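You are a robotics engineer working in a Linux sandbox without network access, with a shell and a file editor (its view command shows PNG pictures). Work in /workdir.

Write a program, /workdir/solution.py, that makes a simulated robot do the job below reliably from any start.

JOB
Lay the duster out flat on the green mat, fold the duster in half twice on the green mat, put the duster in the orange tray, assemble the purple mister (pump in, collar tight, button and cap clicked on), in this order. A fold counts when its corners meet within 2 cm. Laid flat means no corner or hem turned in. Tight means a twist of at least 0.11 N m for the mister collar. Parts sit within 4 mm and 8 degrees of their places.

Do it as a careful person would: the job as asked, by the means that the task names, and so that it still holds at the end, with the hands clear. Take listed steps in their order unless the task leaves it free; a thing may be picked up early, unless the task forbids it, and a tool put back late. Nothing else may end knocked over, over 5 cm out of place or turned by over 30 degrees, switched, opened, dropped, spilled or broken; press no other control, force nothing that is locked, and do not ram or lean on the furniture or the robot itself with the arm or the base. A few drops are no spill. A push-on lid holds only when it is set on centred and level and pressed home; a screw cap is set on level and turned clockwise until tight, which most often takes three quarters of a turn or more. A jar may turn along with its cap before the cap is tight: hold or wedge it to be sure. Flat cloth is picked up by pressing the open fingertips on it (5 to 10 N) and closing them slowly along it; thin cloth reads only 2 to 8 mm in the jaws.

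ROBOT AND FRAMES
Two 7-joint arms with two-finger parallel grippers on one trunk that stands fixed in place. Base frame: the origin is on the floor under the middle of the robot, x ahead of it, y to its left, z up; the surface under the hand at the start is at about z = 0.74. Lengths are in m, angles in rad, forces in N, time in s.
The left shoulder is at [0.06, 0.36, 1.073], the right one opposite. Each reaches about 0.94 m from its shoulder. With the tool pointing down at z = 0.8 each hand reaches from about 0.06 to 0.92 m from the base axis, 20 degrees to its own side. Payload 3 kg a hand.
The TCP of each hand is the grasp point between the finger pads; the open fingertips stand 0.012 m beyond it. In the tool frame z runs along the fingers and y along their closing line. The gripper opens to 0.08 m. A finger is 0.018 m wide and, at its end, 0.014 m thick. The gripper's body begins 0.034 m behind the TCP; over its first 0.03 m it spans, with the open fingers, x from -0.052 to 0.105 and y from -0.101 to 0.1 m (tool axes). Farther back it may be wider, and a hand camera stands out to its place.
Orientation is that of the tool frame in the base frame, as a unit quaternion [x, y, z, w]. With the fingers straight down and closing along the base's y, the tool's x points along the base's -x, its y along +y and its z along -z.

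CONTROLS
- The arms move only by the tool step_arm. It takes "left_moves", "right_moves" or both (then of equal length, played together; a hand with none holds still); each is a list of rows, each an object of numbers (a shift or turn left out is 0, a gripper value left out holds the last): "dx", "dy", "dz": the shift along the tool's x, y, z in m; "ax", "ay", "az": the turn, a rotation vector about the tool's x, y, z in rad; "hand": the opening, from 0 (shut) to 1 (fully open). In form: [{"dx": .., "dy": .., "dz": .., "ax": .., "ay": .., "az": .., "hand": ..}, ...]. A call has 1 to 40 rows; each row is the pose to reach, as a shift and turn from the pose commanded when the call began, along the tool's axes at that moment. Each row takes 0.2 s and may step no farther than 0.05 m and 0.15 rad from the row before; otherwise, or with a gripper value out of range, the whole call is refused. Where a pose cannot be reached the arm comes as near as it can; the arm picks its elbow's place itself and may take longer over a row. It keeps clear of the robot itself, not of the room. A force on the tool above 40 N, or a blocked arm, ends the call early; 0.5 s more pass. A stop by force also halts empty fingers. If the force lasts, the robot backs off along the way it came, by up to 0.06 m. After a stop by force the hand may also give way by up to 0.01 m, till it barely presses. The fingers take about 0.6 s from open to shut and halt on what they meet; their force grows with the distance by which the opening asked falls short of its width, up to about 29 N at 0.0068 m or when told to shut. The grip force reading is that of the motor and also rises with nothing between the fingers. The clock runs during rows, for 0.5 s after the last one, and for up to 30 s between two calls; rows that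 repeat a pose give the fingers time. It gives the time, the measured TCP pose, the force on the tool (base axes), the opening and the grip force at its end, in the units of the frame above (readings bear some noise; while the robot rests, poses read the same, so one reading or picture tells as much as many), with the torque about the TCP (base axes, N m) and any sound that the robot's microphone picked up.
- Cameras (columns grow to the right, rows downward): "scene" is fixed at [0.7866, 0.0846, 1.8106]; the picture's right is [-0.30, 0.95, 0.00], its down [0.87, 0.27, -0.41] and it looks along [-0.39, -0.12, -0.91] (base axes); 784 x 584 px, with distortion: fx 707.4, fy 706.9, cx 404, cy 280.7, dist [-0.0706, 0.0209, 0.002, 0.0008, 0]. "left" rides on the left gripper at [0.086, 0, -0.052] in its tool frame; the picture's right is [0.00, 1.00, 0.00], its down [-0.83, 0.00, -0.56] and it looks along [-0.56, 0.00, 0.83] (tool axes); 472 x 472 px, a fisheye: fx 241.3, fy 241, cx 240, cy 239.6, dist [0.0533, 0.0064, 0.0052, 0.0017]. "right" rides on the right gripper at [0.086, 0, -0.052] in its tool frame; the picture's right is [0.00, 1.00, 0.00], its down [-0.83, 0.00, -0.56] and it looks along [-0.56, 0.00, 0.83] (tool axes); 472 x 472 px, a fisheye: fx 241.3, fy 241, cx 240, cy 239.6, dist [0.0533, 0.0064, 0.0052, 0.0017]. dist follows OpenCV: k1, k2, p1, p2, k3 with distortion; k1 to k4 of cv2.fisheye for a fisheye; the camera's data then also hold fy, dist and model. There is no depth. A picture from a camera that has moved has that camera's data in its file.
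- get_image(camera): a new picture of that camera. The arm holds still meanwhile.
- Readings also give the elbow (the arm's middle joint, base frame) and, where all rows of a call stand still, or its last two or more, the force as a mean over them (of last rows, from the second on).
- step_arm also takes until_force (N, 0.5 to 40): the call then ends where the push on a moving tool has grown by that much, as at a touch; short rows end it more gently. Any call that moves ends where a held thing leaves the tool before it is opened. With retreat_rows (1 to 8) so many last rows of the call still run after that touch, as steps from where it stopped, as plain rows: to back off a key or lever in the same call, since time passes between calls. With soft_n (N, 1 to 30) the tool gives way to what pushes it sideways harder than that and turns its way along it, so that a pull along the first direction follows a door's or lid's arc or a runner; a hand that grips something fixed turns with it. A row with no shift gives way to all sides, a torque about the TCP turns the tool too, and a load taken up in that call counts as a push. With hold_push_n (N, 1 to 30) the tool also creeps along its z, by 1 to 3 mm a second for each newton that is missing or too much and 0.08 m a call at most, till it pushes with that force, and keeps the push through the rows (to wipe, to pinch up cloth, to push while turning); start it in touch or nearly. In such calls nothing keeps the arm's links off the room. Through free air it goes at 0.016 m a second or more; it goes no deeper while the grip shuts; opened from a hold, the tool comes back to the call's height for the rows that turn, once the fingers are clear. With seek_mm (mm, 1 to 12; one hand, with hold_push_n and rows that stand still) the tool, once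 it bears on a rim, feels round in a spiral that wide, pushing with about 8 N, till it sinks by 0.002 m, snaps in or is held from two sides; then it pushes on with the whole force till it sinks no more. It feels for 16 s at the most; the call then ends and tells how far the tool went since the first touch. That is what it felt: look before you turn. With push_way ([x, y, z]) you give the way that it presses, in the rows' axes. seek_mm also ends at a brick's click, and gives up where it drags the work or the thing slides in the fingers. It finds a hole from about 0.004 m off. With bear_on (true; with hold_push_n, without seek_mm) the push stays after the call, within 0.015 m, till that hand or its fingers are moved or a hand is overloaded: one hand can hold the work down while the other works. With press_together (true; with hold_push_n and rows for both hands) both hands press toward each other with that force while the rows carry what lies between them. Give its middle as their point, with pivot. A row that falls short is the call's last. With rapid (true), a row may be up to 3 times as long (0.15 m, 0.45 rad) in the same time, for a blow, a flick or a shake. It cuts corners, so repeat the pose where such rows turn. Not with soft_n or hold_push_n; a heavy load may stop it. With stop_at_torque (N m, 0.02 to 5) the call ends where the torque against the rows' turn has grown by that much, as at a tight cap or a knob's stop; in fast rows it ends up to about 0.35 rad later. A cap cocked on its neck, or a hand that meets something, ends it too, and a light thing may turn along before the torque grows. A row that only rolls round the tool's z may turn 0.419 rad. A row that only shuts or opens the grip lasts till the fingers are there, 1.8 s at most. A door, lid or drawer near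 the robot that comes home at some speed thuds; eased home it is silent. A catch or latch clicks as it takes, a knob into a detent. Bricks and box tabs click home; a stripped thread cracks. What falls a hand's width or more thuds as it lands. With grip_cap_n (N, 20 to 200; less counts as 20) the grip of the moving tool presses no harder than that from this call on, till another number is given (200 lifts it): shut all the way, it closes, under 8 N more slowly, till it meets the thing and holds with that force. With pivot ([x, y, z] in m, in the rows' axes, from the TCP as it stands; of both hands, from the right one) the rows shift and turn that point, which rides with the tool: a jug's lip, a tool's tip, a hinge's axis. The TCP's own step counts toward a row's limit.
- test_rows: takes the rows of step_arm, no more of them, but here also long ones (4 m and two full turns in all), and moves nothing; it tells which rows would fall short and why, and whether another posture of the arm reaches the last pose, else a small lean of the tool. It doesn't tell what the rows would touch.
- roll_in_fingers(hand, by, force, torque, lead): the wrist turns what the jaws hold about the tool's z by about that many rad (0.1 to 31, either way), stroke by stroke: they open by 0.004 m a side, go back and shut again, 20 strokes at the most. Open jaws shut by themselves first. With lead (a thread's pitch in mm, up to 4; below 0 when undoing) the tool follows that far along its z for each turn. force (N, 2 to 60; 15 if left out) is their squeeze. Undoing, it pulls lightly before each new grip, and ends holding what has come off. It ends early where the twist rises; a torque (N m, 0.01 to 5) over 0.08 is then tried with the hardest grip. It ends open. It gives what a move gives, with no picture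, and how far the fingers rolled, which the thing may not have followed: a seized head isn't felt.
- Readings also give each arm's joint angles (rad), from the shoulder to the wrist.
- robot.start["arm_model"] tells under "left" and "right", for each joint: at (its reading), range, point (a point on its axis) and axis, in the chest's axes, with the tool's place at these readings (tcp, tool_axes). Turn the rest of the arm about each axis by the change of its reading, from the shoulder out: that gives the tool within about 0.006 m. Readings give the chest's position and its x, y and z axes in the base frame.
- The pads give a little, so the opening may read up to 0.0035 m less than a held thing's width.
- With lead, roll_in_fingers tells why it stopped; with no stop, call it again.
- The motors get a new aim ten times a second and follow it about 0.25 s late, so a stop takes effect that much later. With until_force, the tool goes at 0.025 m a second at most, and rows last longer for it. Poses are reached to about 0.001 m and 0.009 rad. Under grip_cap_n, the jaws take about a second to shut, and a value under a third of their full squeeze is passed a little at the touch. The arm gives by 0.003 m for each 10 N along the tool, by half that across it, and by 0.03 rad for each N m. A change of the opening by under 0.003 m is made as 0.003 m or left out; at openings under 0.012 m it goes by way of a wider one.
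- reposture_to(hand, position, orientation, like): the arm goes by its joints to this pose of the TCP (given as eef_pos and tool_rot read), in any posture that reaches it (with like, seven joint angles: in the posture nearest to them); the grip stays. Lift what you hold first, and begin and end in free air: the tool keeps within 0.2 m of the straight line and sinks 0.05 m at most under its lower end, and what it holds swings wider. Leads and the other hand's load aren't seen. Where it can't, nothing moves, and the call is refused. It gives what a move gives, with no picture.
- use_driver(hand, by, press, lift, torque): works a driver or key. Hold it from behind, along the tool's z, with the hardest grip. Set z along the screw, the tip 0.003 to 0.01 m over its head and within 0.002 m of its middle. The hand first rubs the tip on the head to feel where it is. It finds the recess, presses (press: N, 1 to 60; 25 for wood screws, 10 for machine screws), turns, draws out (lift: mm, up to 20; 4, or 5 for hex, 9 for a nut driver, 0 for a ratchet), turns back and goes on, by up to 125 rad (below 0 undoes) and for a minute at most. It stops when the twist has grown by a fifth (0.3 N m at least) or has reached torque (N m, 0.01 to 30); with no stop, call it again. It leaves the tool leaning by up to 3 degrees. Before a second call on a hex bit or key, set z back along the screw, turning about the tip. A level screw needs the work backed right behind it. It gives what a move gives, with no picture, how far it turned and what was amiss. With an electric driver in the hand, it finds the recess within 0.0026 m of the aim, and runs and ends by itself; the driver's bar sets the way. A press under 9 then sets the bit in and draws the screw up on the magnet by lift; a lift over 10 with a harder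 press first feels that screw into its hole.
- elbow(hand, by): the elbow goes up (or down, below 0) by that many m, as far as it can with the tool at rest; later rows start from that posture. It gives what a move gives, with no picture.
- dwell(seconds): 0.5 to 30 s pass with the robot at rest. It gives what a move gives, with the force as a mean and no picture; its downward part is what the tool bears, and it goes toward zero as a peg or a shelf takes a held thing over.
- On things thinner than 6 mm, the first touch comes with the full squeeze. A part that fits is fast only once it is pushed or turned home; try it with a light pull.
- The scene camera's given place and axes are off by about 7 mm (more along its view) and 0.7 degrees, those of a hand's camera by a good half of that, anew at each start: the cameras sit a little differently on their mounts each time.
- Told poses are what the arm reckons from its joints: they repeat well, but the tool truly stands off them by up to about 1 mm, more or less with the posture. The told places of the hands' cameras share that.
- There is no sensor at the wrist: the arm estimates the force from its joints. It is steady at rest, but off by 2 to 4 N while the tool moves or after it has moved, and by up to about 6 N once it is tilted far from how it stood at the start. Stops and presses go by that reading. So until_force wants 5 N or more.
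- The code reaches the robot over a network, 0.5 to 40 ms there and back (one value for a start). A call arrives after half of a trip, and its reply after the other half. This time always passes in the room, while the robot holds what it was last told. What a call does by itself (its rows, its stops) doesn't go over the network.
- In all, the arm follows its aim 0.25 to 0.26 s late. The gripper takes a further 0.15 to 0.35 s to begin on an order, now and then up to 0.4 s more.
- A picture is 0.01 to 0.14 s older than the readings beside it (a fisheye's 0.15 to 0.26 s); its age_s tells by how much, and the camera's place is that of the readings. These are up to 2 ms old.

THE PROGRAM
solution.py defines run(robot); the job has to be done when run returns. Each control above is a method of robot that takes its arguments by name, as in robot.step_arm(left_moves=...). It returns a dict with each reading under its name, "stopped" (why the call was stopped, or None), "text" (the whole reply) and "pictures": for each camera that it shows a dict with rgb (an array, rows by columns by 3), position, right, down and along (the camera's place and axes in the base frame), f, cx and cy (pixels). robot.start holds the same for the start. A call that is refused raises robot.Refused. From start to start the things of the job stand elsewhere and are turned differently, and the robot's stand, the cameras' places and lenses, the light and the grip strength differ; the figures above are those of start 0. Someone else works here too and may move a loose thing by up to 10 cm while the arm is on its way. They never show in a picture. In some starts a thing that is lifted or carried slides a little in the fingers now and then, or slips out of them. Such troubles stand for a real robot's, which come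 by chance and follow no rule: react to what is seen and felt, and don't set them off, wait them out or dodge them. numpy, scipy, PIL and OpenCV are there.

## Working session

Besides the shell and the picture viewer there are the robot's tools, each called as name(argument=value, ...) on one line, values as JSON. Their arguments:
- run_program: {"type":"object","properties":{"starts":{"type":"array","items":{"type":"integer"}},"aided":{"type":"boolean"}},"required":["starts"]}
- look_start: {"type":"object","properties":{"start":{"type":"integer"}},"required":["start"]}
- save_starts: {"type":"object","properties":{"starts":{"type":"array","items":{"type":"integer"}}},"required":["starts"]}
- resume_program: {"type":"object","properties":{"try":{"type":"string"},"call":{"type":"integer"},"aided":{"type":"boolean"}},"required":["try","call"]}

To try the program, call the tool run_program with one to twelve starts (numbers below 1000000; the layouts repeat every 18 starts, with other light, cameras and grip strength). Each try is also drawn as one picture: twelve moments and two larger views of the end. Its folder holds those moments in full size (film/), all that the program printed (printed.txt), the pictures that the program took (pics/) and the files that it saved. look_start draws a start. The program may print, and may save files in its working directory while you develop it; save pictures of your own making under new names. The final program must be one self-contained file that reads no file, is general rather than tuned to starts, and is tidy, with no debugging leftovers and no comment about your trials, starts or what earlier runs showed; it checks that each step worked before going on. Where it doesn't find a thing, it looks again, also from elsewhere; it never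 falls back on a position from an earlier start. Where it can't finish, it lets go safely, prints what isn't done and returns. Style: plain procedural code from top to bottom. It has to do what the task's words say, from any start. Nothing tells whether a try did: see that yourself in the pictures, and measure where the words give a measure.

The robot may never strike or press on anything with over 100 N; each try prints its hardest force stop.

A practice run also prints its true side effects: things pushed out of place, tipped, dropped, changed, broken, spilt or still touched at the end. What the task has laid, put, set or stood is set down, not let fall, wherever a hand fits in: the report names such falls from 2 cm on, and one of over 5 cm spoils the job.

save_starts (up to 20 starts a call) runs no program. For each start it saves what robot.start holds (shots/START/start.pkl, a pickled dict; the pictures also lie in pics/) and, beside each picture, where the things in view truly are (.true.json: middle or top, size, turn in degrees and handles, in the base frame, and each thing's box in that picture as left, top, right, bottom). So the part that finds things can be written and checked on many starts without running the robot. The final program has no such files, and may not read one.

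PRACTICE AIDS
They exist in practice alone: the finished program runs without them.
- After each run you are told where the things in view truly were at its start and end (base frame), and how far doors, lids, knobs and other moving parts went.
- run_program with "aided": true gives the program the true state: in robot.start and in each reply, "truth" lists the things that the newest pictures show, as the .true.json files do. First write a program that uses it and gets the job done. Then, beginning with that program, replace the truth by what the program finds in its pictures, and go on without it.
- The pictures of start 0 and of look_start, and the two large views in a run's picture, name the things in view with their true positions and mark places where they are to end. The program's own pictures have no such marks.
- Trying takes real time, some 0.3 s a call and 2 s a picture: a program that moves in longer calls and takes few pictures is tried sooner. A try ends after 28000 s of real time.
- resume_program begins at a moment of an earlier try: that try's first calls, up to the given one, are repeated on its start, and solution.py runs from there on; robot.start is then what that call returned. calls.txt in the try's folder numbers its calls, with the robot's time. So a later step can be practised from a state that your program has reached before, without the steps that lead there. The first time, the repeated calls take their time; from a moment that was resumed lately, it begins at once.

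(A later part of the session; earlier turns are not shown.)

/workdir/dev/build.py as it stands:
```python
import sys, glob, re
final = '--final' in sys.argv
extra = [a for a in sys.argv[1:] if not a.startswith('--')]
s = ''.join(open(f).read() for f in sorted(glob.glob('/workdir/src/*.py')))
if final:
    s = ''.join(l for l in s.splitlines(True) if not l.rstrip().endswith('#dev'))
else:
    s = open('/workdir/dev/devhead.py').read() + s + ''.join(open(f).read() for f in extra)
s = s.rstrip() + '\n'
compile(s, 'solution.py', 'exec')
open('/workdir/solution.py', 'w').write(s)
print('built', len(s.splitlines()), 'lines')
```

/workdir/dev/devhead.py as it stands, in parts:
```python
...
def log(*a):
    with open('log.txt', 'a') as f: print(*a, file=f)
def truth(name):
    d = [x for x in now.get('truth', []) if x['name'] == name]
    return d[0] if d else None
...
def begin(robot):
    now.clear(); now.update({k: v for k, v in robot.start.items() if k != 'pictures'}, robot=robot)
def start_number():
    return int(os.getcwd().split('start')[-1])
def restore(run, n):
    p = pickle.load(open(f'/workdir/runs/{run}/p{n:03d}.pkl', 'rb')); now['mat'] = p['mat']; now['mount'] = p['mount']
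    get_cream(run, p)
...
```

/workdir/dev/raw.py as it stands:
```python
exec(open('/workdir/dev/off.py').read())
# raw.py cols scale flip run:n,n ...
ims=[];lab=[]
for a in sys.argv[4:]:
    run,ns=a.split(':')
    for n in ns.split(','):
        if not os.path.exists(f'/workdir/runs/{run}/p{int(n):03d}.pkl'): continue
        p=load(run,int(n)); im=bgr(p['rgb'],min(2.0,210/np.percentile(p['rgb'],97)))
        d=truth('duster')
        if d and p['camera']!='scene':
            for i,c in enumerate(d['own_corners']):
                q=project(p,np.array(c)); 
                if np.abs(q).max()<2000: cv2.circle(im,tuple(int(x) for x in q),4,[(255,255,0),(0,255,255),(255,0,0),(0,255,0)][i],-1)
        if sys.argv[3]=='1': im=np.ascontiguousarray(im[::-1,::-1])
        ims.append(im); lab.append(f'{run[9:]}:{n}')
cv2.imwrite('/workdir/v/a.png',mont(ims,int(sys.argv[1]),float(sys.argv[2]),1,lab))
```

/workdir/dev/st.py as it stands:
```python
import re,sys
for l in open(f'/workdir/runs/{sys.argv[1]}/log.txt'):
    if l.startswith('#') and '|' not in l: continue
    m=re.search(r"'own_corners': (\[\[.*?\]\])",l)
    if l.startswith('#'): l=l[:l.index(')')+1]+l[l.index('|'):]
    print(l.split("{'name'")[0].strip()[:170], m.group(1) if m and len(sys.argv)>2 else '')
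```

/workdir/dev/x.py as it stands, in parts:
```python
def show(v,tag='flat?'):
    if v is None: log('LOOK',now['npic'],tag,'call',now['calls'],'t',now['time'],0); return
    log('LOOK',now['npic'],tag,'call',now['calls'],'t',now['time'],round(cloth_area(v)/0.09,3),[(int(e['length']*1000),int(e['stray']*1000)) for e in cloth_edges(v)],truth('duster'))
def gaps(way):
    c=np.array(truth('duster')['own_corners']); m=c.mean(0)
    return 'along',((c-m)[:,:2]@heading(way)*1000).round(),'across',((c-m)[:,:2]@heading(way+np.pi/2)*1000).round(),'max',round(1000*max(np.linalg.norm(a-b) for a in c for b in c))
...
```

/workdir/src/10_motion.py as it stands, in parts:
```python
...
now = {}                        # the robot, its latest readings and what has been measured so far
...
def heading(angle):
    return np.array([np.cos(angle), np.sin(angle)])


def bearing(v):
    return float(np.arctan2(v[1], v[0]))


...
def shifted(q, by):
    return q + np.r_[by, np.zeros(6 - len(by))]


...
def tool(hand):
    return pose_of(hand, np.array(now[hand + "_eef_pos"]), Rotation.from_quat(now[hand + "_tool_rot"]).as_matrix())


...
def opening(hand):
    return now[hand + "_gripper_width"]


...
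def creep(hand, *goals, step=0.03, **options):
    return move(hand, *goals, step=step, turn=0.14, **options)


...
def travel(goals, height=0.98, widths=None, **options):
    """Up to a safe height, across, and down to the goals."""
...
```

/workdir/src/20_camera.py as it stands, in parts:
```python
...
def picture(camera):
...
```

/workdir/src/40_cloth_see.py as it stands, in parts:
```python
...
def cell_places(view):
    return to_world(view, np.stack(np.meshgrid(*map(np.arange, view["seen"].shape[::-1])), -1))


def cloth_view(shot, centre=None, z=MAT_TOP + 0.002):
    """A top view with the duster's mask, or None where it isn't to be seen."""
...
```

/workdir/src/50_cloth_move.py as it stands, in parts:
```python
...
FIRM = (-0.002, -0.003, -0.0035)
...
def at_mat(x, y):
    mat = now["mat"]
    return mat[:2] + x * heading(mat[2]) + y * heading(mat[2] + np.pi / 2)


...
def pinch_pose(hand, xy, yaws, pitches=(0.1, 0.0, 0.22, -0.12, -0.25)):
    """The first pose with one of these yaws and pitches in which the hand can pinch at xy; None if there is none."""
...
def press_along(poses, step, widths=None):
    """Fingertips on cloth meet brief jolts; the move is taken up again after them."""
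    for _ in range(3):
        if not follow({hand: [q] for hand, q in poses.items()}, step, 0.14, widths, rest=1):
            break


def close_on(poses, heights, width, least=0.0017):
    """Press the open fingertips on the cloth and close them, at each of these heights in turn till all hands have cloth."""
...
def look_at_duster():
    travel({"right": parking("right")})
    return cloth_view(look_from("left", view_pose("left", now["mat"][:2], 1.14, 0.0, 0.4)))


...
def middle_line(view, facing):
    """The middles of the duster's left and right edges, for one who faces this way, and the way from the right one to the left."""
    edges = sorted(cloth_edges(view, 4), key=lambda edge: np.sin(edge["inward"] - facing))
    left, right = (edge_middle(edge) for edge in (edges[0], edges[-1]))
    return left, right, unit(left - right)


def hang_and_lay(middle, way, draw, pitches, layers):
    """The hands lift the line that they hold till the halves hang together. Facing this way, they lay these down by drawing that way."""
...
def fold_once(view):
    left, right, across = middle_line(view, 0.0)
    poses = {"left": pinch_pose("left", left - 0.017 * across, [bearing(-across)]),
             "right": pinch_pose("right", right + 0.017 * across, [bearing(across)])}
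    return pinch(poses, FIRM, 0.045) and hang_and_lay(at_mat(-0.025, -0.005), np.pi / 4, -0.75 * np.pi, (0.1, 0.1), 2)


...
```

```bash
cd /workdir; cat src/10_motion.py src/15_hand.py; cat dev/e34.py; cat dev/f2.sh
```

```text
import cv2
import numpy as np
from scipy import ndimage
from scipy.optimize import least_squares
from scipy.spatial.transform import Rotation

cv2.setNumThreads(1)

TABLE = 0.74
TIP = 0.012                     # the fingertips stand this far beyond the TCP
FULL_OPEN = 0.08
HANDS = ("left", "right")
SIDE = {"left": 1.0, "right": -1.0}
SHOULDER = {"left": np.array([0.06, 0.36, 1.073]), "right": np.array([0.06, -0.36, 1.073])}
DOWN = np.diag([-1.0, 1.0, -1.0])
UP = np.array([0.0, 0.0, 1.0])

now = {}                        # the robot, its latest readings and what has been measured so far


# ---------------------------------------------------------------- poses
# A pose is [x, y, z, yaw, lean_x, lean_y]: the tool points down, is turned by yaw about the vertical
# (its camera then lies toward yaw + pi) and is leaned by a level rotation vector.

def unit(v):
    v = np.asarray(v, float)
    return v / (np.linalg.norm(v) + 1e-12)


def heading(angle):
    return np.array([np.cos(angle), np.sin(angle)])


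def bearing(v):
    return float(np.arctan2(v[1], v[0]))


def wrap(angle):
    return (angle + np.pi) % (2 * np.pi) - np.pi


def turned(vector):
    return Rotation.from_rotvec(vector).as_matrix()


def pose(xy, z, yaw, pitch=0.0, roll=0.0):
    """A positive pitch raises the hand's camera."""
    lean = pitch * heading(yaw + np.pi / 2) - roll * heading(yaw)
    return np.array([xy[0], xy[1], z, yaw, lean[0], lean[1]])


def shifted(q, by):
    return q + np.r_[by, np.zeros(6 - len(by))]


def axes(q):
    return turned([q[4], q[5], 0.0]) @ turned([0.0, 0.0, q[3]]) @ DOWN


def middle_yaw(hand, q):
    """The yaw at which the last joint is in the middle of its range."""
    wrist = q[:3] - 0.207 * axes(q)[:, 2]
    return bearing(wrist - SHOULDER[hand]) - SIDE[hand] * 0.9


def unwound(hand, q):
    """The same pose with the yaw counted so that the wrist can turn to it."""
    middle = middle_yaw(hand, q)
    return np.r_[q[:3], middle + wrap(q[3] - middle), q[4:]]


def pose_of(hand, point, matrix):
    swing = np.cross(-UP, matrix[:, 2])
    lean = unit(swing) * np.arctan2(np.linalg.norm(swing), -matrix[2, 2])
    upright = turned(-lean) @ matrix @ DOWN
    return unwound(hand, np.r_[point, bearing(upright[:, 0]), lean[:2]])


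def tool(hand):
    return pose_of(hand, np.array(now[hand + "_eef_pos"]), Rotation.from_quat(now[hand + "_tool_rot"]).as_matrix())


def stretch(hand, q):
    """The distance from the shoulder to the wrist."""
    along = axes(q)[:, 2]
    back = SHOULDER[hand] - (q[:3] - 0.207 * along)
    return float(np.linalg.norm(back - 0.088 * unit(back - along * (back @ along))))


def can_reach(hand, q):
    return 0.24 < stretch(hand, q) < 0.705 and abs(wrap(q[3] - middle_yaw(hand, q))) < 2.35


def leaned_to_reach(hand, q):
    """The pose, with the fingers leaning outward as far as the arm needs to get there."""
    out = unit((q[:3] - SHOULDER[hand])[:2])
    for lean in np.arange(0.0, 1.1, 0.02):
        trial = shifted(q, [0, 0, 0, 0, lean * out[1], -lean * out[0]])
        if stretch(hand, trial) < 0.69:
            break
    return trial


def arm_frames(hand, joints):
    """A point on each joint's axis, these axes, and the tool's place and axes."""
    model = now["arm_model"][hand]
    matrix, shift = np.array(now["chest axes"], float).T, np.array(now["chest position"], float)
    points, spins = np.array(model["point"]), np.array(model["axis"])
    steps = turned(spins * (joints - model["at"])[:, None])
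    for i, step in enumerate(steps):
        point = points[i].copy()
        points[i], spins[i] = shift + matrix @ point, matrix @ spins[i]
        shift, matrix = shift + matrix @ (point - step @ point), matrix @ step
    return points, spins, shift + matrix @ model["tcp"], matrix @ np.array(model["tool_axes"]).T


def posture(hand, q):
    """Joint angles for the pose, with the elbow up and no joint near its end; None if there are none."""
    low, high = np.array(now["arm_model"][hand]["range"]).T
    joints = np.array([0.5, 0.1, 0.0, 2.0, 0.0, 1.05, -0.4])
    start = pose_of(hand, *arm_frames(hand, joints)[2:])
    for share in np.r_[np.linspace(0.07, 1.0, 14), np.ones(26)]:
        aim = start + (unwound(hand, q) - start) * share
        points, spins, place, matrix = arm_frames(hand, joints)
        error = np.r_[aim[:3] - place, Rotation.from_matrix(axes(aim) @ matrix.T).as_rotvec()]
        jacobian = np.r_[np.cross(spins, place - points).T, spins.T]
        inverse = jacobian.T @ np.linalg.inv(jacobian @ jacobian.T + 2e-4 * np.eye(6))
        spare = np.linalg.svd(jacobian)[2][-1]
        pull = -0.5 * ((2 * joints - low - high) / (high - low)) ** 9 - 0.3 * joints * [0, 0, 1, 0, 0, 0, 0]
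        change = inverse @ error + spare * (spare @ pull)
        joints = np.clip(joints + change / max(1.0, 2 * np.abs(change).max()), low + 0.04, high - 0.04)
    return joints if np.linalg.norm(error[:3]) < 0.002 and np.linalg.norm(error[3:]) < 0.01 else None


# ---------------------------------------------------------------- moving

def order(control, **arguments):
    started = time.time()  #dev
    reply = getattr(now["robot"], control)(**arguments)
    now.update({name: value for name, value in reply.items() if name != "pictures"})
    log_call(control, arguments, reply, started)  #dev
    return reply


def opening(hand):
    return now[hand + "_gripper_width"]


def row_to(start, goal, width=None):
    back = axes(start).T
    change = np.r_[back @ (goal[:3] - start[:3]), Rotation.from_matrix(back @ axes(goal)).as_rotvec()]
    row = dict(zip(("dx", "dy", "dz", "ax", "ay", "az"), map(float, change)))
    if width is not None:
        row["hand"] = float(np.clip(width / FULL_OPEN, 0.0, 1.0))
    return row


def follow(paths, step=0.08, turn=0.3, widths=None, rest=0, **options):
    """Move the hands together through their lists of poses. Returns why they were stopped, or None."""
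    widths = widths or {}
    last = {hand: tool(hand) for hand in paths}
    track = []
    for goals in zip(*paths.values()):
        goals = dict(zip(paths, goals))
        count = max(max(np.linalg.norm((goals[h] - last[h])[:3]) / step, np.linalg.norm((goals[h] - last[h])[3:]) / turn)
                    for h in paths)
        count = max(1, int(np.ceil(count - 0.02)))
        track += [{h: last[h] + (goals[h] - last[h]) * (i + 1) / count for h in paths} for i in range(count)]
        last = goals
    track += [last] * rest
    if step > 0.048 or turn > 0.145:
        options["rapid"] = True
    while track:
        start = {hand: tool(hand) for hand in paths}
        count = 1
        while count < min(40, len(track)) and all(np.linalg.norm((track[count][h] - start[h])[3:]) < 3.0 for h in paths):
            count += 1
        rows = {h + "_moves": [row_to(start[h], goals[h], widths.get(h)) for goals in track[:count]] for h in paths}
        aim, track = track[count - 1], track[count:]
        if order("step_arm", **rows, **options)["stopped"]:
            return now["stopped"]
        if any(np.linalg.norm(gap[:3]) > 0.02 or np.linalg.norm(gap[3:]) > 0.1 for gap in (tool(h) - aim[h] for h in paths)):
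            return "out of reach"
    return None


def move(hand, *goals, width=None, **options):
    return follow({hand: list(goals)}, widths={hand: width}, **options)


def creep(hand, *goals, step=0.03, **options):
    return move(hand, *goals, step=step, turn=0.14, **options)


def set_jaws(widths, rows=1, **options):
    moves = {hand + "_moves": [{"hand": float(np.clip(width / FULL_OPEN, 0.0, 1.0))}] * rows for hand, width in widths.items()}
    return order("step_arm", **moves, **options)


def swing(hand, q):
    """Go to a pose through free air, and into a good posture for it."""
    joints = posture(hand, q)
    try:
        if joints is not None:
            return order("reposture_to", hand=hand, position=q[:3].tolist(), like=joints.tolist(),
                         orientation=Rotation.from_matrix(axes(q)).as_quat().tolist())["stopped"]
    except now["robot"].Refused as error:
        log("REFUSED", hand, q.round(3), joints.round(2), error)  #dev
        pass
    log("NO POSTURE", hand, q.round(3), joints)  #dev
    return move(hand, unwound(hand, q))


def raised(hand, q, height):
    return leaned_to_reach(hand, np.r_[q[:2], height, q[3:]]) if q[2] < height - 0.005 else q


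def travel(goals, height=0.98, widths=None, **options):
    """Up to a safe height, across, and down to the goals."""
    far = {hand: q for hand, q in sorted(goals.items()) if np.abs((unwound(hand, q) - tool(hand)) * [10, 10, 0, 1, 1, 1]).max() > 0.1}
    low = {hand: [raised(hand, tool(hand), height)] for hand in far if tool(hand)[2] < height - 0.005}
    stop = follow(low) if low else None
    if all(tool(hand)[2] > min(0.9, height - 0.01) for hand in low):
        stop = None
    for hand, goal in far.items():
        stop = stop or swing(hand, raised(hand, goal, height))
    return stop or follow({hand: [unwound(hand, goal)] for hand, goal in goals.items()}, widths=widths, **options)


def parking(hand):
    return pose([0.40, SIDE[hand] * 0.42 + now.get("mat", [0.0, 0.1])[1]], 1.08, 0.0)


# ---------------------------------------------------------------- the hand's shape, in the tool frame

def block(x, y, z):
    lines = [np.linspace(low, high, int(np.ceil((high - low) / 0.009)) + 1) for low, high in (x, y, z)]
    grid = np.stack(np.meshgrid(*lines, indexing="ij"), -1)
    shell = np.ones(grid.shape[:3], bool)
    shell[1:-1, 1:-1, 1:-1] = False
    return grid[shell]


BODY = np.concatenate([block((-0.021, 0.021), (-0.102, 0.102), (-0.07, -0.034)),
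                       block((-0.032, 0.032), (-0.102, 0.102), (-0.105, -0.07)),
                       block((-0.053, -0.028), (-0.017, 0.017), (-0.078, -0.038)),
                       block((0.073, 0.109), (-0.016, 0.016), (-0.08, -0.044)),
                       block((0.03, 0.073), (-0.012, 0.012), (-0.1, -0.06)),
                       block((-0.045, 0.045), (-0.045, 0.045), (-0.2, -0.105)),
                       block((-0.07, -0.03), (-0.07, -0.03), (-0.14, -0.1))])
FINGER = np.array([[x, share * np.interp(z, [-0.034, 0.0, TIP], [0.026, 0.016, 0.014]), z]
                   for x in (-0.0095, -0.003, 0.003, 0.0095) for share in (0.0, 0.33, 0.67, 1.0)
                   for z in np.linspace(-0.034, TIP, 9)])


def body_points(q):
    return q[:3] + BODY @ axes(q).T


def finger_points(q, width):
    one = FINGER + [0.0, width / 2, 0.0]
    return q[:3] + np.concatenate([one, one * [1, -1, 1]]) @ axes(q).T


def quick(robot):
    begin(robot); restore('050_start%d'%start_number(),12)
    now['tray']=(np.array([0.7646,-0.209]),0.157); now['bottle']=np.array([0.5408,-0.1372,0.874,0.0,0.0,1.0])
    v=cloth_view(picture('left')); show(v)
    fold_once(v)
    v=look_at_duster(); show(v,'fold1')
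    return v
def run(robot):
    v=quick(robot); now['peek']=1
    if not fold_again(v):
        log('RESULT MISS fold2'); give_up_grips(); show(look_at_duster()); return
    v=look_at_duster(); show(v,'fold2')
    log('RESULT fold2',now['npic'],'call',now['calls'],*gaps(bearing(now['tray'][0]-now['mat'][:2])+np.pi/4))
    if cloth_area(v)>0.03 or gaps(0)[-1]>22: return
    if not draw_into_tray(v): log('RESULT MISS carry')
    t=now['tray'][0]
    p=look_from('right',view_pose('right',t,1.0,0.0,0.4,0.03)); log('RESULT tray',now['npic'],*gaps(0),truth('duster'))
cd /workdir; r=$1; python3 dev/st.py $r c | sed -n '/fold1/,$p' | cut -c1-260; python3 dev/raw.py 4 0.72 1 $r:${2:-3,4,5,6,7,8,9,10}; cp v/a.png v/b.png; python3 dev/t30.py $r ${3:-3,4,5,8} 90,390,260,370 2.25 2;  python3 -c "
import cv2,numpy as np
a=cv2.imread('/workdir/v/a.png');b=cv2.imread('/workdir/v/b.png');w=min(a.shape[1],b.shape[1]);cv2.imwrite('/workdir/v/a.png',np.vstack([b[:,:w],a[:,:w]]))"
```

```bash
cd /workdir; cat src/20_camera.py src/30_mat.py src/40_cloth_see.py; cat dev/show.py dev/mh.py dev/devhead.py
```

```text
# ---------------------------------------------------------------- cameras

def picture(camera):
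    shot = dict(order("get_image", camera=camera)["pictures"][camera], camera=camera)
    if camera in HANDS:
        shot["opening"] = opening(camera)
        shot["holding"] = now[camera + "_finger_force"] > 8
        shot["tool"] = tool(camera)
    keep_picture(shot)  #dev
    return shot


def viewpoint(shot, mount=None):
    """The camera's place and its axes (as rows), with the measured error of its mount taken out."""
    if mount is None:
        mount = now.get("mount", {}).get(shot["camera"], np.zeros(6))
    u, _, v = np.linalg.svd(np.array([shot["right"], shot["down"], shot["along"]], float))
    return shot["position"] + mount[:3] @ u @ v, turned(mount[3:]) @ u @ v


def fisheye_angle(angle, k):
    square = angle * angle
    return angle * (1 + square * (k[0] + square * (k[1] + square * (k[2] + square * k[3]))))


def project(shot, points, mount=None):
    place, rows = viewpoint(shot, mount)
    local = (np.asarray(points, float) - place) @ rows.T
    radius = np.hypot(local[..., 0], local[..., 1]) + 1e-12
    scale = fisheye_angle(np.arctan2(radius, local[..., 2]), shot["dist"]) / radius
    return np.stack([shot["f"] * scale * local[..., 0] + shot["cx"], shot["fy"] * scale * local[..., 1] + shot["cy"]], -1)


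def rays(shot, pixels, mount=None):
    flat = (np.asarray(pixels, float) - [shot["cx"], shot["cy"]]) / [shot["f"], shot["fy"]]
    radius = np.linalg.norm(flat, axis=-1) + 1e-12
    table = np.linspace(0.0, 1.6, 400)
    angle = np.interp(radius, fisheye_angle(table, shot["dist"]), table)
    local = np.concatenate([flat * (np.sin(angle) / radius)[..., None], np.cos(angle)[..., None]], -1)
    return local @ viewpoint(shot, mount)[1]


def on_level(shot, pixels, z, mount=None):
    place, way = viewpoint(shot, mount)[0], rays(shot, pixels, mount)
    return place + way * ((z - place[2]) / np.minimum(way[..., 2], -1e-3))[..., None]


def in_sight(shot, pixels):
    """Which pixels lie inside the lens's circle and are not covered by the hand's own body or fingers."""
    x, y = (pixels[..., 0] - shot["cx"]), (pixels[..., 1] - shot["cy"])
    size = shot["rgb"].shape
    inside = (np.abs(pixels - [size[1] / 2, size[0] / 2]) < np.array([size[1], size[0]]) / 2 - 3).all(-1)
    x, y = x / shot["f"], y / shot["fy"]
    gap = 8.6 * shot["opening"] / 2
    finger = (y > 0.21) & (np.abs(x) > gap + (0.1 if shot.get("holding") else -0.06)) & (np.abs(x) < gap + 0.22 + 0.85 * (y - 0.21))
    return inside & (np.hypot(x, y) < 1.12) & (y < 0.62 - 0.16 * x * x) & ~finger


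def sample(image, pixels):
    flat = np.asarray(pixels, np.float32).reshape(-1, pixels.shape[-2], 2)
    values = cv2.remap(image, flat[..., 0], flat[..., 1], cv2.INTER_LINEAR, borderMode=cv2.BORDER_REPLICATE)
    return values.reshape(pixels.shape[:-1] + image.shape[2:])


def top_view(shot, centre, half, z, cell=0.001):
    """The picture laid out on a level: rows run along x and columns along y."""
    line = np.arange(-half + cell / 2, half, cell)
    x, y = np.meshgrid(centre[0] + line, centre[1] + line, indexing="ij")
    pixels = project(shot, np.stack([x, y, np.full_like(x, z)], -1))
    return {"rgb": sample(shot["rgb"].astype(np.float32), pixels), "seen": in_sight(shot, pixels),
            "origin": np.array([x[0, 0], y[0, 0]]), "cell": cell}


def to_world(view, cells):
    """From (column, row) of a top view to (x, y)."""
    return view["origin"] + np.asarray(cells, float)[..., ::-1] * view["cell"]


def to_cells(view, points):
    return ((np.asarray(points, float)[..., :2] - view["origin"]) / view["cell"])[..., ::-1]


def tints(rgb, blur=1.0):
    """Redness and blueness against green, and brightness, all as logarithms."""
    logs = np.log(cv2.GaussianBlur(rgb.astype(np.float32), (0, 0), blur) + 4.0)
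    return logs[..., 0] - logs[..., 1], logs[..., 2] - logs[..., 1], logs.mean(-1)


def disc(radius):
    return cv2.getStructuringElement(cv2.MORPH_ELLIPSE, (2 * radius + 1, 2 * radius + 1))


def opened(mask, radius):
    return cv2.morphologyEx(mask.astype(np.uint8), cv2.MORPH_OPEN, disc(radius)) > 0


def closed(mask, radius):
    return cv2.morphologyEx(mask.astype(np.uint8), cv2.MORPH_CLOSE, disc(radius)) > 0


def grown(mask, radius):
    return cv2.dilate(mask.astype(np.uint8), disc(radius)) > 0


def patches(mask, least=1):
    """The connected parts of a mask, the largest first."""
    count, labels, stats, _ = cv2.connectedComponentsWithStats(mask.astype(np.uint8))
    ranked = sorted(range(1, count), key=lambda i: -stats[i, cv2.CC_STAT_AREA])
    return [labels == i for i in ranked[:12] if stats[i, cv2.CC_STAT_AREA] >= least]


def outline(mask):
    found = cv2.findContours(mask.astype(np.uint8), cv2.RETR_EXTERNAL, cv2.CHAIN_APPROX_NONE)[0]
    return max(found, key=len)[:, 0].astype(np.float32)


def view_pose(hand, xy, height, yaw=0.0, pitch=0.35, ahead=0.0):
    """The pose that puts the hand's camera at this height, over xy or so far short of it."""
    q = pose(np.asarray(xy)[:2] - ahead * heading(yaw), height, yaw, pitch)
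    return leaned_to_reach(hand, shifted(q, -axes(q) @ [0.086, 0.0, -0.052]))


def look_from(hand, q):
    travel({hand: q}, widths={hand: FULL_OPEN}, rest=1)
    return picture(hand)


# ---------------------------------------------------------------- the mat, and the cameras' mounts
# The mat is [x, y, yaw, half its side].

MAT_TOP = TABLE + 0.003
MAT_HALF = 0.195


def rough_mat(shots):
    green = None
    for shot in shots:
        view = top_view(shot, [0.6, 0.1], 0.6, MAT_TOP, 0.004)
        red, blue, _ = tints(view["rgb"])
        mask = opened((red < -0.35) & (blue < 0.02) & (blue > red) & view["seen"], 2)
        green = mask if green is None else green | mask
    for patch in patches(green, 2000):
        box = to_world(view, cv2.boxPoints(cv2.minAreaRect(outline(patch))))
        sides = np.linalg.norm(box - np.roll(box, 1, 0), axis=1)
        if np.abs(sides - 2 * MAT_HALF).max() < 0.05:
            return np.r_[box.mean(0), wrap(4 * bearing(box[1] - box[0])) / 4, MAT_HALF]
    return None


def mat_edge_pixels(shot, mat, mount, reach):
    """Where green gives way to the table in the picture: a list of pixels for each side of the mat."""
    found = []
    steps = np.linspace(-reach, reach, int(4 * reach) + 1)
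    image = shot["rgb"].astype(np.float32)
    for side in range(4):
        out = heading(mat[2] + side * np.pi / 2)
        line = mat[:2] + mat[3] * out + np.outer(np.linspace(-0.17, 0.17, 50), [-out[1], out[0]])
        middle, beyond, beside = (project(shot, np.c_[line + by, np.full(len(line), MAT_TOP)], mount)
                                  for by in (0.0, 0.002 * out, 0.002 * np.array([-out[1], out[0]])))
        along = (beside - middle) / np.linalg.norm(beside - middle, axis=1, keepdims=True)
        across = along[:, ::-1] * [1, -1]
        across *= np.sign((across * (beyond - middle)).sum(1))[:, None]
        probes = middle[:, None] + steps[None, :, None] * across[:, None]
        colours = sum(sample(image, probes + k * along[:, None]) for k in (-1.5, 0.0, 1.5)) / 3
        inner, outer = colours[:, :3].mean(1) + 4, colours[:, -3:].mean(1) + 4
        share = ((colours + 4 - inner[:, None]) * (outer - inner)[:, None]).sum(2) / (((outer - inner) ** 2).sum(1)[:, None] + 1)
        good = in_sight(shot, probes).all(1) & (inner[:, 0] < 0.75 * inner[:, 1]) & (outer[:, 0] > 1.5 * inner[:, 0])
        good &= (np.abs(np.log(outer[:, 0] / outer[:, 1])) < 0.2) & (np.abs(np.diff(share > 0.5, axis=1)).sum(1) == 1)
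        pixels = []
        for i in np.flatnonzero(good):
            k = int(np.argmax(share[i] > 0.5))
            pixels.append(middle[i] + across[i] * np.interp(0.5, share[i, k - 1:k + 1], steps[k - 1:k + 1]) if k else middle[i])
        found.append(np.reshape(pixels, (-1, 2)))
    return found


def fit_mat_and_mounts(shots, mat):
    """The mat's edges, seen from several poses, tell where it lies and how each camera truly sits on its hand."""
    def mount_of(values, shot):
        return values[4:10] if shot["camera"] == "left" else values[10:16]

    def misses(values):
        parts = [values[4:] / np.tile([0.004] * 3 + [0.007] * 3, 2), [(values[3] - MAT_HALF) / 0.001]]
        for shot, sides in zip(shots, edges):
            for side, pixels in enumerate(sides):
                if len(pixels):
                    out = heading(values[2] + side * np.pi / 2)
                    outside = (shot["position"][:2] - mat[:2]) @ out > MAT_HALF
                    points = on_level(shot, pixels, TABLE if outside else MAT_TOP, mount_of(values, shot))
                    sight = points - shot["position"]
                    slant = np.hypot(sight[:, :2] @ out, sight[:, 2]) / np.abs(sight[:, 2])
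                    parts.append(((points[:, :2] - values[:2]) @ out - values[3]) / (0.003 * slant * np.linalg.norm(sight, axis=1)))
        return np.concatenate(parts)

    values = np.r_[mat, np.zeros(12)]
    for reach in (18, 8, 4):
        edges = [mat_edge_pixels(shot, values[:4], mount_of(values, shot), reach) for shot in shots]
        fit = least_squares(misses, values, loss="soft_l1", x_scale=0.005, max_nfev=12)
        values = fit.x
    log("mat", values[:4].round(4), "mounts", values[4:10].round(4), values[10:].round(4), "points", [sum(map(len, e)) for e in edges], "rms", np.sqrt(np.mean(fit.fun ** 2)).round(2))  #dev
    now["mat"] = values[:4]
    now["mount"] = {"left": values[4:10], "right": values[10:]}


def measure_table_colour(shots):
    """Each camera has its own colour cast: note how it shows the table beside the mat."""
    found = {hand: [] for hand in HANDS}
    for shot in shots:
        pixels = np.stack(np.meshgrid(*map(np.arange, shot["rgb"].shape[1::-1])), -1)
        places = on_level(shot, pixels, TABLE)
        found[shot["camera"]].append(np.stack(tints(shot["rgb"], 0.7), -1)[on_mat(places, -0.018) & ~on_mat(places, -0.005) & in_sight(shot, pixels)])
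    now["cream"] = {hand: np.median(np.concatenate(found[hand]), 0) for hand in HANDS}


def find_mat(start):
    shots = [dict(start["pictures"][hand], camera=hand, opening=opening(hand)) for hand in HANDS]
    for spot in ([0.55, 0.12], [0.65, 0.25], [0.5, -0.05], None):
        mat = rough_mat(shots)
        if mat is not None or spot is None:
            break
        travel({"right": parking("right")})
        shots = [look_from("left", view_pose("left", spot, 1.2))]
    if mat is None:
        return False
    now["mat"] = mat
    shots = []
    for hand, other in (("right", "left"), ("left", "right")):
        travel({other: parking(other)})
        near = mat[:2] + ([-0.08, -0.08] if hand == "right" else [-0.03, 0.0])
        for height, yaw, pitch in ((0.99, 2.6, 0.45), (1.12, 1.4, 0.1), (0.95, 0.7, 0.6), (1.15, 0.0, 0.3)):
            shots.append(look_from(hand, view_pose(hand, near, height, -SIDE[hand] * yaw, pitch)))
    fit_mat_and_mounts(shots, mat)
    measure_table_colour(shots)
    return True


# ---------------------------------------------------------------- seeing the duster

def on_mat(points, margin=0.0):
    mat = now["mat"]
    offset = np.asarray(points)[..., :2] - mat[:2]
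    return np.maximum(np.abs(offset @ heading(mat[2])), np.abs(offset @ heading(mat[2] + np.pi / 2))) < mat[3] - margin


def cell_places(view):
    return to_world(view, np.stack(np.meshgrid(*map(np.arange, view["seen"].shape[::-1])), -1))


def cloth_view(shot, centre=None, z=MAT_TOP + 0.002):
    """A top view with the duster's mask, or None where it isn't to be seen."""
    view = top_view(shot, now["mat"][:2] if centre is None else centre, 0.29, z)
    red, blue, light = tints(view["rgb"])
    mat = on_mat(cell_places(view), 0.004) & view["seen"]
    green = mat & (red < -0.35)
    bare = np.median(red[green]) if green.sum() > 500 else -0.65
    dyed = opened((red > 0.3) & (blue > -0.2) & (blue < 0.25) & view["seen"], 1)
    woven = closed(dyed, 14)
    mask = opened(np.where(mat, (red > 0.55 * bare) & (blue < 0.3) & grown(dyed, 24), woven), 2)
    found = [p for p in patches(mask, 3000) if (p & dyed).sum() > 0.35 * p.sum()]
    if not found:
        return None
    view.update(mask=ndimage.binary_fill_holes(found[0]), red=red, light=light)
    return view


def cloth_rim(view):
    """The outline, counter-clockwise, with a point every millimetre."""
    rim = to_world(view, ndimage.gaussian_filter1d(outline(view["mask"]), 2.0, axis=0, mode="wrap"))
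    rim = rim if cv2.contourArea(rim.astype(np.float32), True) > 0 else rim[::-1]
    run = np.r_[0.0, np.cumsum(np.linalg.norm(np.diff(rim, axis=0), axis=1))]
    return np.stack([np.interp(np.arange(0.0, run[-1], 0.001), run, rim[:, k]) for k in (0, 1)], 1)


def cloth_tips(view, most=99):
    """The outline's tips, counter-clockwise: where their two edges would meet, the ways along these, and the outline to the next tip.
    Where there are too many, those are left out that add the least to the area between them."""
    rim = cloth_rim(view)
    ahead, behind = np.roll(rim, -35, 0) - rim, np.roll(rim, 35, 0) - rim
    angles = (np.arctan2(behind[:, 1], behind[:, 0]) - np.arctan2(ahead[:, 1], ahead[:, 0])) % (2 * np.pi)
    found = np.flatnonzero((angles == ndimage.minimum_filter1d(angles, 70, mode="wrap")) & (angles < 2.25))
    while len(found) > most:
        found = np.delete(found, np.argmax([cv2.contourArea(np.delete(rim[found], i, 0).astype(np.float32)) for i in range(len(found))]))
    tips = []
    for index, following in zip(found, np.r_[found[1:], found[:1] + len(rim)]):
        runs = [rim[(index + way * np.arange(14, 72)) % len(rim)] for way in (1, -1)]
        ways = [np.linalg.svd(run - run.mean(0), full_matrices=False)[2][0] for run in runs]
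        ways = [way * np.sign(way @ (run[-1] - run[0])) for way, run in zip(ways, runs)]
        steps = np.linalg.lstsq(np.c_[ways[0], -ways[1]], runs[1].mean(0) - runs[0].mean(0), rcond=None)[0]
        meeting = runs[0].mean(0) + steps[0] * ways[0]
        blunt = np.linalg.norm(meeting - rim[index])
        tips.append({"at": meeting if blunt < 0.02 else rim[index], "end": rim[index], "ahead": ways[0], "behind": ways[1],
                     "blunt": blunt, "angle": (bearing(ways[1]) - bearing(ways[0])) % (2 * np.pi), "edge": rim[np.arange(index, following) % len(rim)]})
    return tips


def is_corner(tip, leeway=1.0):
    return abs(tip["angle"] - np.pi / 2) < 0.3 * leeway and tip["blunt"] < 0.012 * leeway


def cloth_edges(view, most=99):
    """The edges from tip to tip: both tips, the length, how far the outline strays from it, and the way into the cloth."""
    tips = cloth_tips(view, most)
    edges = []
    for first, second in zip(tips, tips[1:] + tips[:1]):
        inward = bearing(second["at"] - first["at"]) + np.pi / 2
        edges.append({"tips": (first, second), "length": np.linalg.norm(second["at"] - first["at"]), "inward": wrap(inward),
                      "stray": np.abs((first["edge"] - first["at"]) @ heading(inward)).max()})
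    return edges


def edge_middle(edge):
    """The point of the outline halfway between the edge's tips."""
    first, second = (tip["at"] for tip in edge["tips"])
    line = edge["tips"][0]["edge"]
    return line[np.argmin(np.abs((line - (first + second) / 2) @ (second - first)))]


def cloth_area(view):
    return view["mask"].sum() * view["cell"] ** 2


def show(v,tag='flat?'):
    if v is None: log('LOOK',now['npic'],tag,'call',now['calls'],'t',now['time'],0); return
    log('LOOK',now['npic'],tag,'call',now['calls'],'t',now['time'],round(cloth_area(v)/0.09,3),[(int(e['length']*1000),int(e['stray']*1000)) for e in cloth_edges(v)],truth('duster'))
def gaps(way):
    c=np.array(truth('duster')['own_corners']); m=c.mean(0)
    return 'along',((c-m)[:,:2]@heading(way)*1000).round(),'across',((c-m)[:,:2]@heading(way+np.pi/2)*1000).round(),'max',round(1000*max(np.linalg.norm(a-b) for a in c for b in c))
NAME={'bottle':'mister bottle','pump':'mister pump','collar':'mister collar','button':'spray button','cap':'mister cap'}
OFF={'bottle':0.0625,'pump':0.052,'collar':-0.003,'button':0,'cap':0}
def error_of(kind,part):
    kind=kind.split()[0]; t=truth(NAME[kind])
    return None if t is None else ((part[:3]-OFF[kind]*part[3:]-t['centre'])*1000).round(1)
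def check_held(hand,kind,held,tag):
    if not now.get('truth'): return
    shot=picture(hand); t=truth(NAME[kind]); b=truth('mister bottle'); p=truth('mister pump')
    part=out_of_hand(tool(hand),held); e=error_of(kind,part)
    seen,share=fit_part([shot],kind,part,(0.003,0.003,0.003,0.1),(6,3,2,1.5))
    log(tag,kind,'p%d'%now['npic'],'call',now['calls'],'err(tool)',None if e is None else (e@axes(tool(hand))).round(1),'seen',((into_hand(tool(hand),seen)-held)*[1000,1000,1000,57,57,57]).round(1),round(share,2),'true',t and (t['centre'],t['tilt']),'bottle',b and b['centre'][:2],'pump',p and p['centre'])
def in_tool(hand,kind,part):
    e=error_of(kind,part)
    return None if e is None else (e@axes(tool(hand))).round(1)
def keep_note(**k):
    pickle.dump(k,open(f"n{now['npic']:03d}.pkl",'wb'))
def true_offset(kind):
    t=truth(NAME[kind]); b=truth('mister bottle'); p=truth('mister pump')
    if t is None or b is None: return None
    return ((np.array(t['centre'])-b['centre'])[:2]*1000).round(1), t['centre'][2], t['tilt'], 'bottle', b['centre'][:2], b['tilt'], 'pump', p and (((np.array(p['centre'])-b['centre'])[:2]*1000).round(1), p['tilt'])
def dev_stage():
    view=look_at_duster(); pts=cell_places(view)[view['mask']][::20]
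    c=[at_mat(x,y) for x in np.arange(-0.15,0.16,0.03) for y in np.arange(-0.13,0.14,0.03)]
    c=[p for p in c if 0.42<p[0]<0.62 and p[1]<0.2]
    now['stage']=max(c,key=lambda p:min(np.linalg.norm(pts-p,axis=1).min(),0.11)-0.1*p[1])
    log('STAGE',now['stage'],np.linalg.norm(pts-now['stage'],axis=1).min())
import time, pickle, os, sys
def log(*a):
    with open('log.txt', 'a') as f: print(*a, file=f)
def truth(name):
    d = [x for x in now.get('truth', []) if x['name'] == name]
    return d[0] if d else None
def log_call(control, arguments, reply, started):
    now['calls'] = now.get('calls', 0) + 1
    with open('moves.pkl', 'ab') as f: pickle.dump((control, arguments, {k: v for k, v in reply.items() if k.startswith(('left_', 'right_', 'time', 'stopped'))}), f)
    if control == 'get_image':
        log(f"#{now['calls']} image {arguments['camera']} -> p{now.get('npic', 0) + 1:03d}"); return
    hs = [h for h in HANDS if h + '_moves' in arguments or arguments.get('hand') == h]
    opts = {k: v for k, v in arguments.items() if not k.endswith('_moves') and k != 'rapid'}
    n = max([len(v) for k, v in arguments.items() if k.endswith('_moves')] + [0])
    s = f"#{now['calls']} t={now['time']:.1f} ({time.time() - started:.0f}s) {control if control != 'step_arm' else ''} n{n} {opts or ''}"
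    for h in hs:
        s += f" {h[0].upper()} {np.round(tool(h)[:3], 4).tolist()} {np.round(tool(h)[3:], 2).tolist()} F{now[h + '_force']} w{opening(h)} J{np.round(now[h + '_joint angles'], 1).tolist()}"
    extra = [l for l in reply['text'].split('\n') if not l.startswith(('time', 'left_', 'right_', 'chest', 'left joints', 'right joints', 'truth'))]
    log(s, ('| ' + ' '.join(extra)[:260]) if extra else '')
def keep_picture(shot):
    now['npic'] = now.get('npic', 0) + 1
    pickle.dump(dict(shot, truth=now.get('truth'), mat=now.get('mat'), mount=now.get('mount'), cream=now.get('cream'), call=now['calls']), open(f"p{now['npic']:03d}.pkl", 'wb'))
def begin(robot):
    now.clear(); now.update({k: v for k, v in robot.start.items() if k != 'pictures'}, robot=robot)
def start_number():
    return int(os.getcwd().split('start')[-1])
def restore(run, n):
    p = pickle.load(open(f'/workdir/runs/{run}/p{n:03d}.pkl', 'rb')); now['mat'] = p['mat']; now['mount'] = p['mount']
    get_cream(run, p)
def get_cream(run, p):
    if p.get('cream'): now['cream'] = p['cream']; return
    if now.get('cream_of') == run.split('_')[1]: return
    import glob
    for r in [run] + [os.path.basename(d) for d in sorted(glob.glob('/workdir/runs/*_' + run.split('_')[1]))[::-1]]:
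        if not os.path.exists(f'/workdir/runs/{r}/p008.pkl'): continue
        ps = [pickle.load(open(f'/workdir/runs/{r}/p{n:03d}.pkl', 'rb')) for n in range(1, 9)]
        if ps[0].get('mount') is None and [q['camera'][0] for q in ps] == list('rrrrllll'):
            measure_table_colour(ps); now['cream_of'] = run.split('_')[1]; return
```

```bash
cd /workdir
cat > dev/e35.py <<'EOF'
def quick(robot):
    begin(robot); restore('050_start%d'%start_number(),12)
    now['tray']=(np.array([0.7646,-0.209]),0.157); now['bottle']=np.array([0.5408,-0.1372,0.874,0.0,0.0,1.0])
    v=cloth_view(picture('left')); show(v)
    fold_once(v)
    v=look_at_duster(); show(v,'fold1')
    return v
def fold_again(view):
    left, right, across = middle_line(view, -np.pi / 4)
    along = heading(bearing(across) + np.pi / 2)
    middle = at_mat(np.clip(now["tray"][0][0] - now["mat"][0] - 0.17, -0.03, 0.05), -0.02)
    way = bearing(now["tray"][0] - middle) + np.pi / 4
    q = pinch_pose("left", left - 0.012 * across, [bearing(-across)], (0.0,))
    travel({"left": shifted(q, [0, 0, 0.03])}, widths={"left": 0.0}, rest=1)
    creep("left", shifted(q, [0, 0, 0.01]))
    press_along({"left": shifted(q, [0, 0, 0.001])}, 0.005)
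    f0 = now['left_force']
    press_along({"left": shifted(q, np.r_[-0.034 * across, 0.001])}, 0.008)
    picture("left"); log("PUSH", now["npic"], f0, now["left_force"], *gaps(bearing(along)), truth("duster"))
    creep("left", shifted(tool("left"), [0, 0, 0.02]), shifted(q, [0, 0, 0.05]), width=0.045, rest=2)
    v = cloth_view(picture("left"))
    places = cell_places(v)[v["mask"]] - left
    hem = [float((places[np.abs(places @ along - side) < 0.005] @ across).max()) for side in (-0.029, 0.0, 0.029)]
    log("BARED", now["npic"], np.round(hem, 4), *gaps(bearing(along)), truth("duster"))
    spot = left + (min(hem[0], hem[2]) - 0.002) * across
    q = pinch_pose("left", spot, [bearing(-across)], (0.0,))
    creep("left", shifted(q, [0, 0, 0.02]), shifted(q, [0, 0, 0.012]))
    if not close_on({"left": q}, FIRM, 0.045):
        return False
    picture("left"); log("NECK", now["npic"], *gaps(bearing(along)), truth("duster"))
    creep("left", pinch_pose("left", spot, [bearing(-across)], (-0.25,)) + [0, 0, 0.004, 0, 0, 0])
    fold = pinch_pose("right", right + 0.015 * across, [bearing(across)], (-0.33,))
    travel({"right": shifted(fold, np.r_[-0.08 * across, 0.05])}, widths={"right": 0.045}, rest=1)
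    creep("right", shifted(fold, [0, 0, 0.02]), shifted(fold, [0, 0, 0.012]))
    if not close_on({"right": fold}, FIRM, 0.045):
        return False
    picture("right"); log("NECK", now["npic"], opening('left'), *gaps(bearing(along)), truth("duster"))
    return hang_and_lay(middle, way, way, (-0.25, -0.33), 4)
def run(robot):
    v=quick(robot); now['peek']=1
    if not fold_again(v):
        log('RESULT MISS fold2'); picture('left'); return
    v=look_at_duster(); show(v,'fold2')
    log('RESULT fold2',now['npic'],'call',now['calls'],*gaps(bearing(now['tray'][0]-now['mat'][:2])+np.pi/4))
EOF
cat dev/show.py dev/mh.py dev/e35.py > dev/x.py; python3 dev/build.py dev/x.py
```

```text
built 1889 lines
```

resume_program(try="050_start9", call=153, aided=true)

```text
start 9: the program ran to its end; ended at 318 s after 60 calls; force stops 0; side effects: none; picture: runs/066_start9/film.png
truly, at the start (base frame, m): duster middle [0.632, 0.084, 0.76], its own corners [[0.596, 0.028, 0.744], [0.551, 0.072, 0.774], [0.686, 0.109, 0.744], [0.741, 0.04, 0.744]], 24% lying open; green mat top [0.625, 0.118, 0.743], turned 90.0 degrees; duster tray top [0.766, -0.209, 0.744], turned -81.0 degrees; mister pump middle [0.559, -0.285, 0.817], turned -90.0 degrees; mister collar middle [0.422, -0.099, 0.752], turned 136.0 degrees; spray button middle [0.459, -0.221, 0.756], turned 178.0 degrees; mister cap middle [0.508, -0.305, 0.762], turned -110.0 degrees; salt pot middle [0.555, -0.375, 0.767], turned 90.0 degrees; turmeric pot middle [0.475, -0.375, 0.767], turned 90.0 degrees; coriander pot middle [0.635, -0.375, 0.767], turned 90.0 degrees; pepper pot middle [0.555, -0.457, 0.767], turned 90.0 degrees; cardamom pot middle [0.475, -0.457, 0.767], turned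 90.0 degrees; mister bottle middle [0.54, -0.138, 0.81], turned -90.0 degrees; chilli pot middle [0.635, -0.457, 0.767], turned 90.0 degrees; mister board middle [0.525, -0.2, 0.786], turned -90.0 degrees; cumin pot middle [0.715, -0.375, 0.767], turned 90.0 degrees
truly, at the end (base frame, m): duster middle [0.586, 0.091, 0.752], its own corners [[0.535, 0.159, 0.744], [0.54, 0.173, 0.744], [0.534, 0.19, 0.744], [0.525, 0.161, 0.752]], 26% lying open; green mat top [0.625, 0.118, 0.743], turned 90.0 degrees; duster tray top [0.766, -0.209, 0.744], turned -81.0 degrees; mister pump middle [0.559, -0.285, 0.817], turned -90.0 degrees; mister collar middle [0.422, -0.099, 0.752], turned 136.0 degrees; spray button middle [0.459, -0.221, 0.756], turned 178.0 degrees; mister cap middle [0.508, -0.305, 0.762], turned -110.0 degrees; turmeric pot middle [0.475, -0.375, 0.767], turned 90.0 degrees; mister bottle middle [0.54, -0.138, 0.81], turned -90.0 degrees; salt pot middle [0.555, -0.375, 0.767], turned 90.0 degrees; cardamom pot middle [0.475, -0.457, 0.767], turned 90.0 degrees; mister board middle [0.525, -0.2, 0.786], turned -90.0 degrees; pepper pot middle [0.555, -0.457, 0.767], turned 90.0 degrees; blue tape gun middle [0.618, 0.384, 0.769], turned 0.0 degrees; coriander pot middle [0.635, -0.375, 0.767], turned 90.0 degrees; chilli pot middle [0.635, -0.457, 0.767], turned 90.0 degrees
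truly, parts that move: brown carton right wall turns from 90 (shut) to 0 (open) degrees: 2 at the start, 2 to 2 on the way, 2 at the end; brown carton right top flap turns from 90 (shut) to 0 (open) degrees: -0 at the start, -0 to -0 on the way, -0 at the end; brown carton right bottom flap turns from 90 (shut) to 0 (open) degrees: -0 at the start, -0 to -0 on the way, -0 at the end; brown carton back wall turns from 90 (shut) to 0 (open) degrees: 178 at the start, 178 to 178 on the way, 178 at the end; brown carton back bottom flap turns from 90 (shut) to 0 (open) degrees: 0 at the start, 0 to 0 on the way, 0 at the end; brown carton back top flap turns from 90 (shut) to 0 (open) degrees: 0 at the start, 0 to 0 on the way, 0 at the end
```

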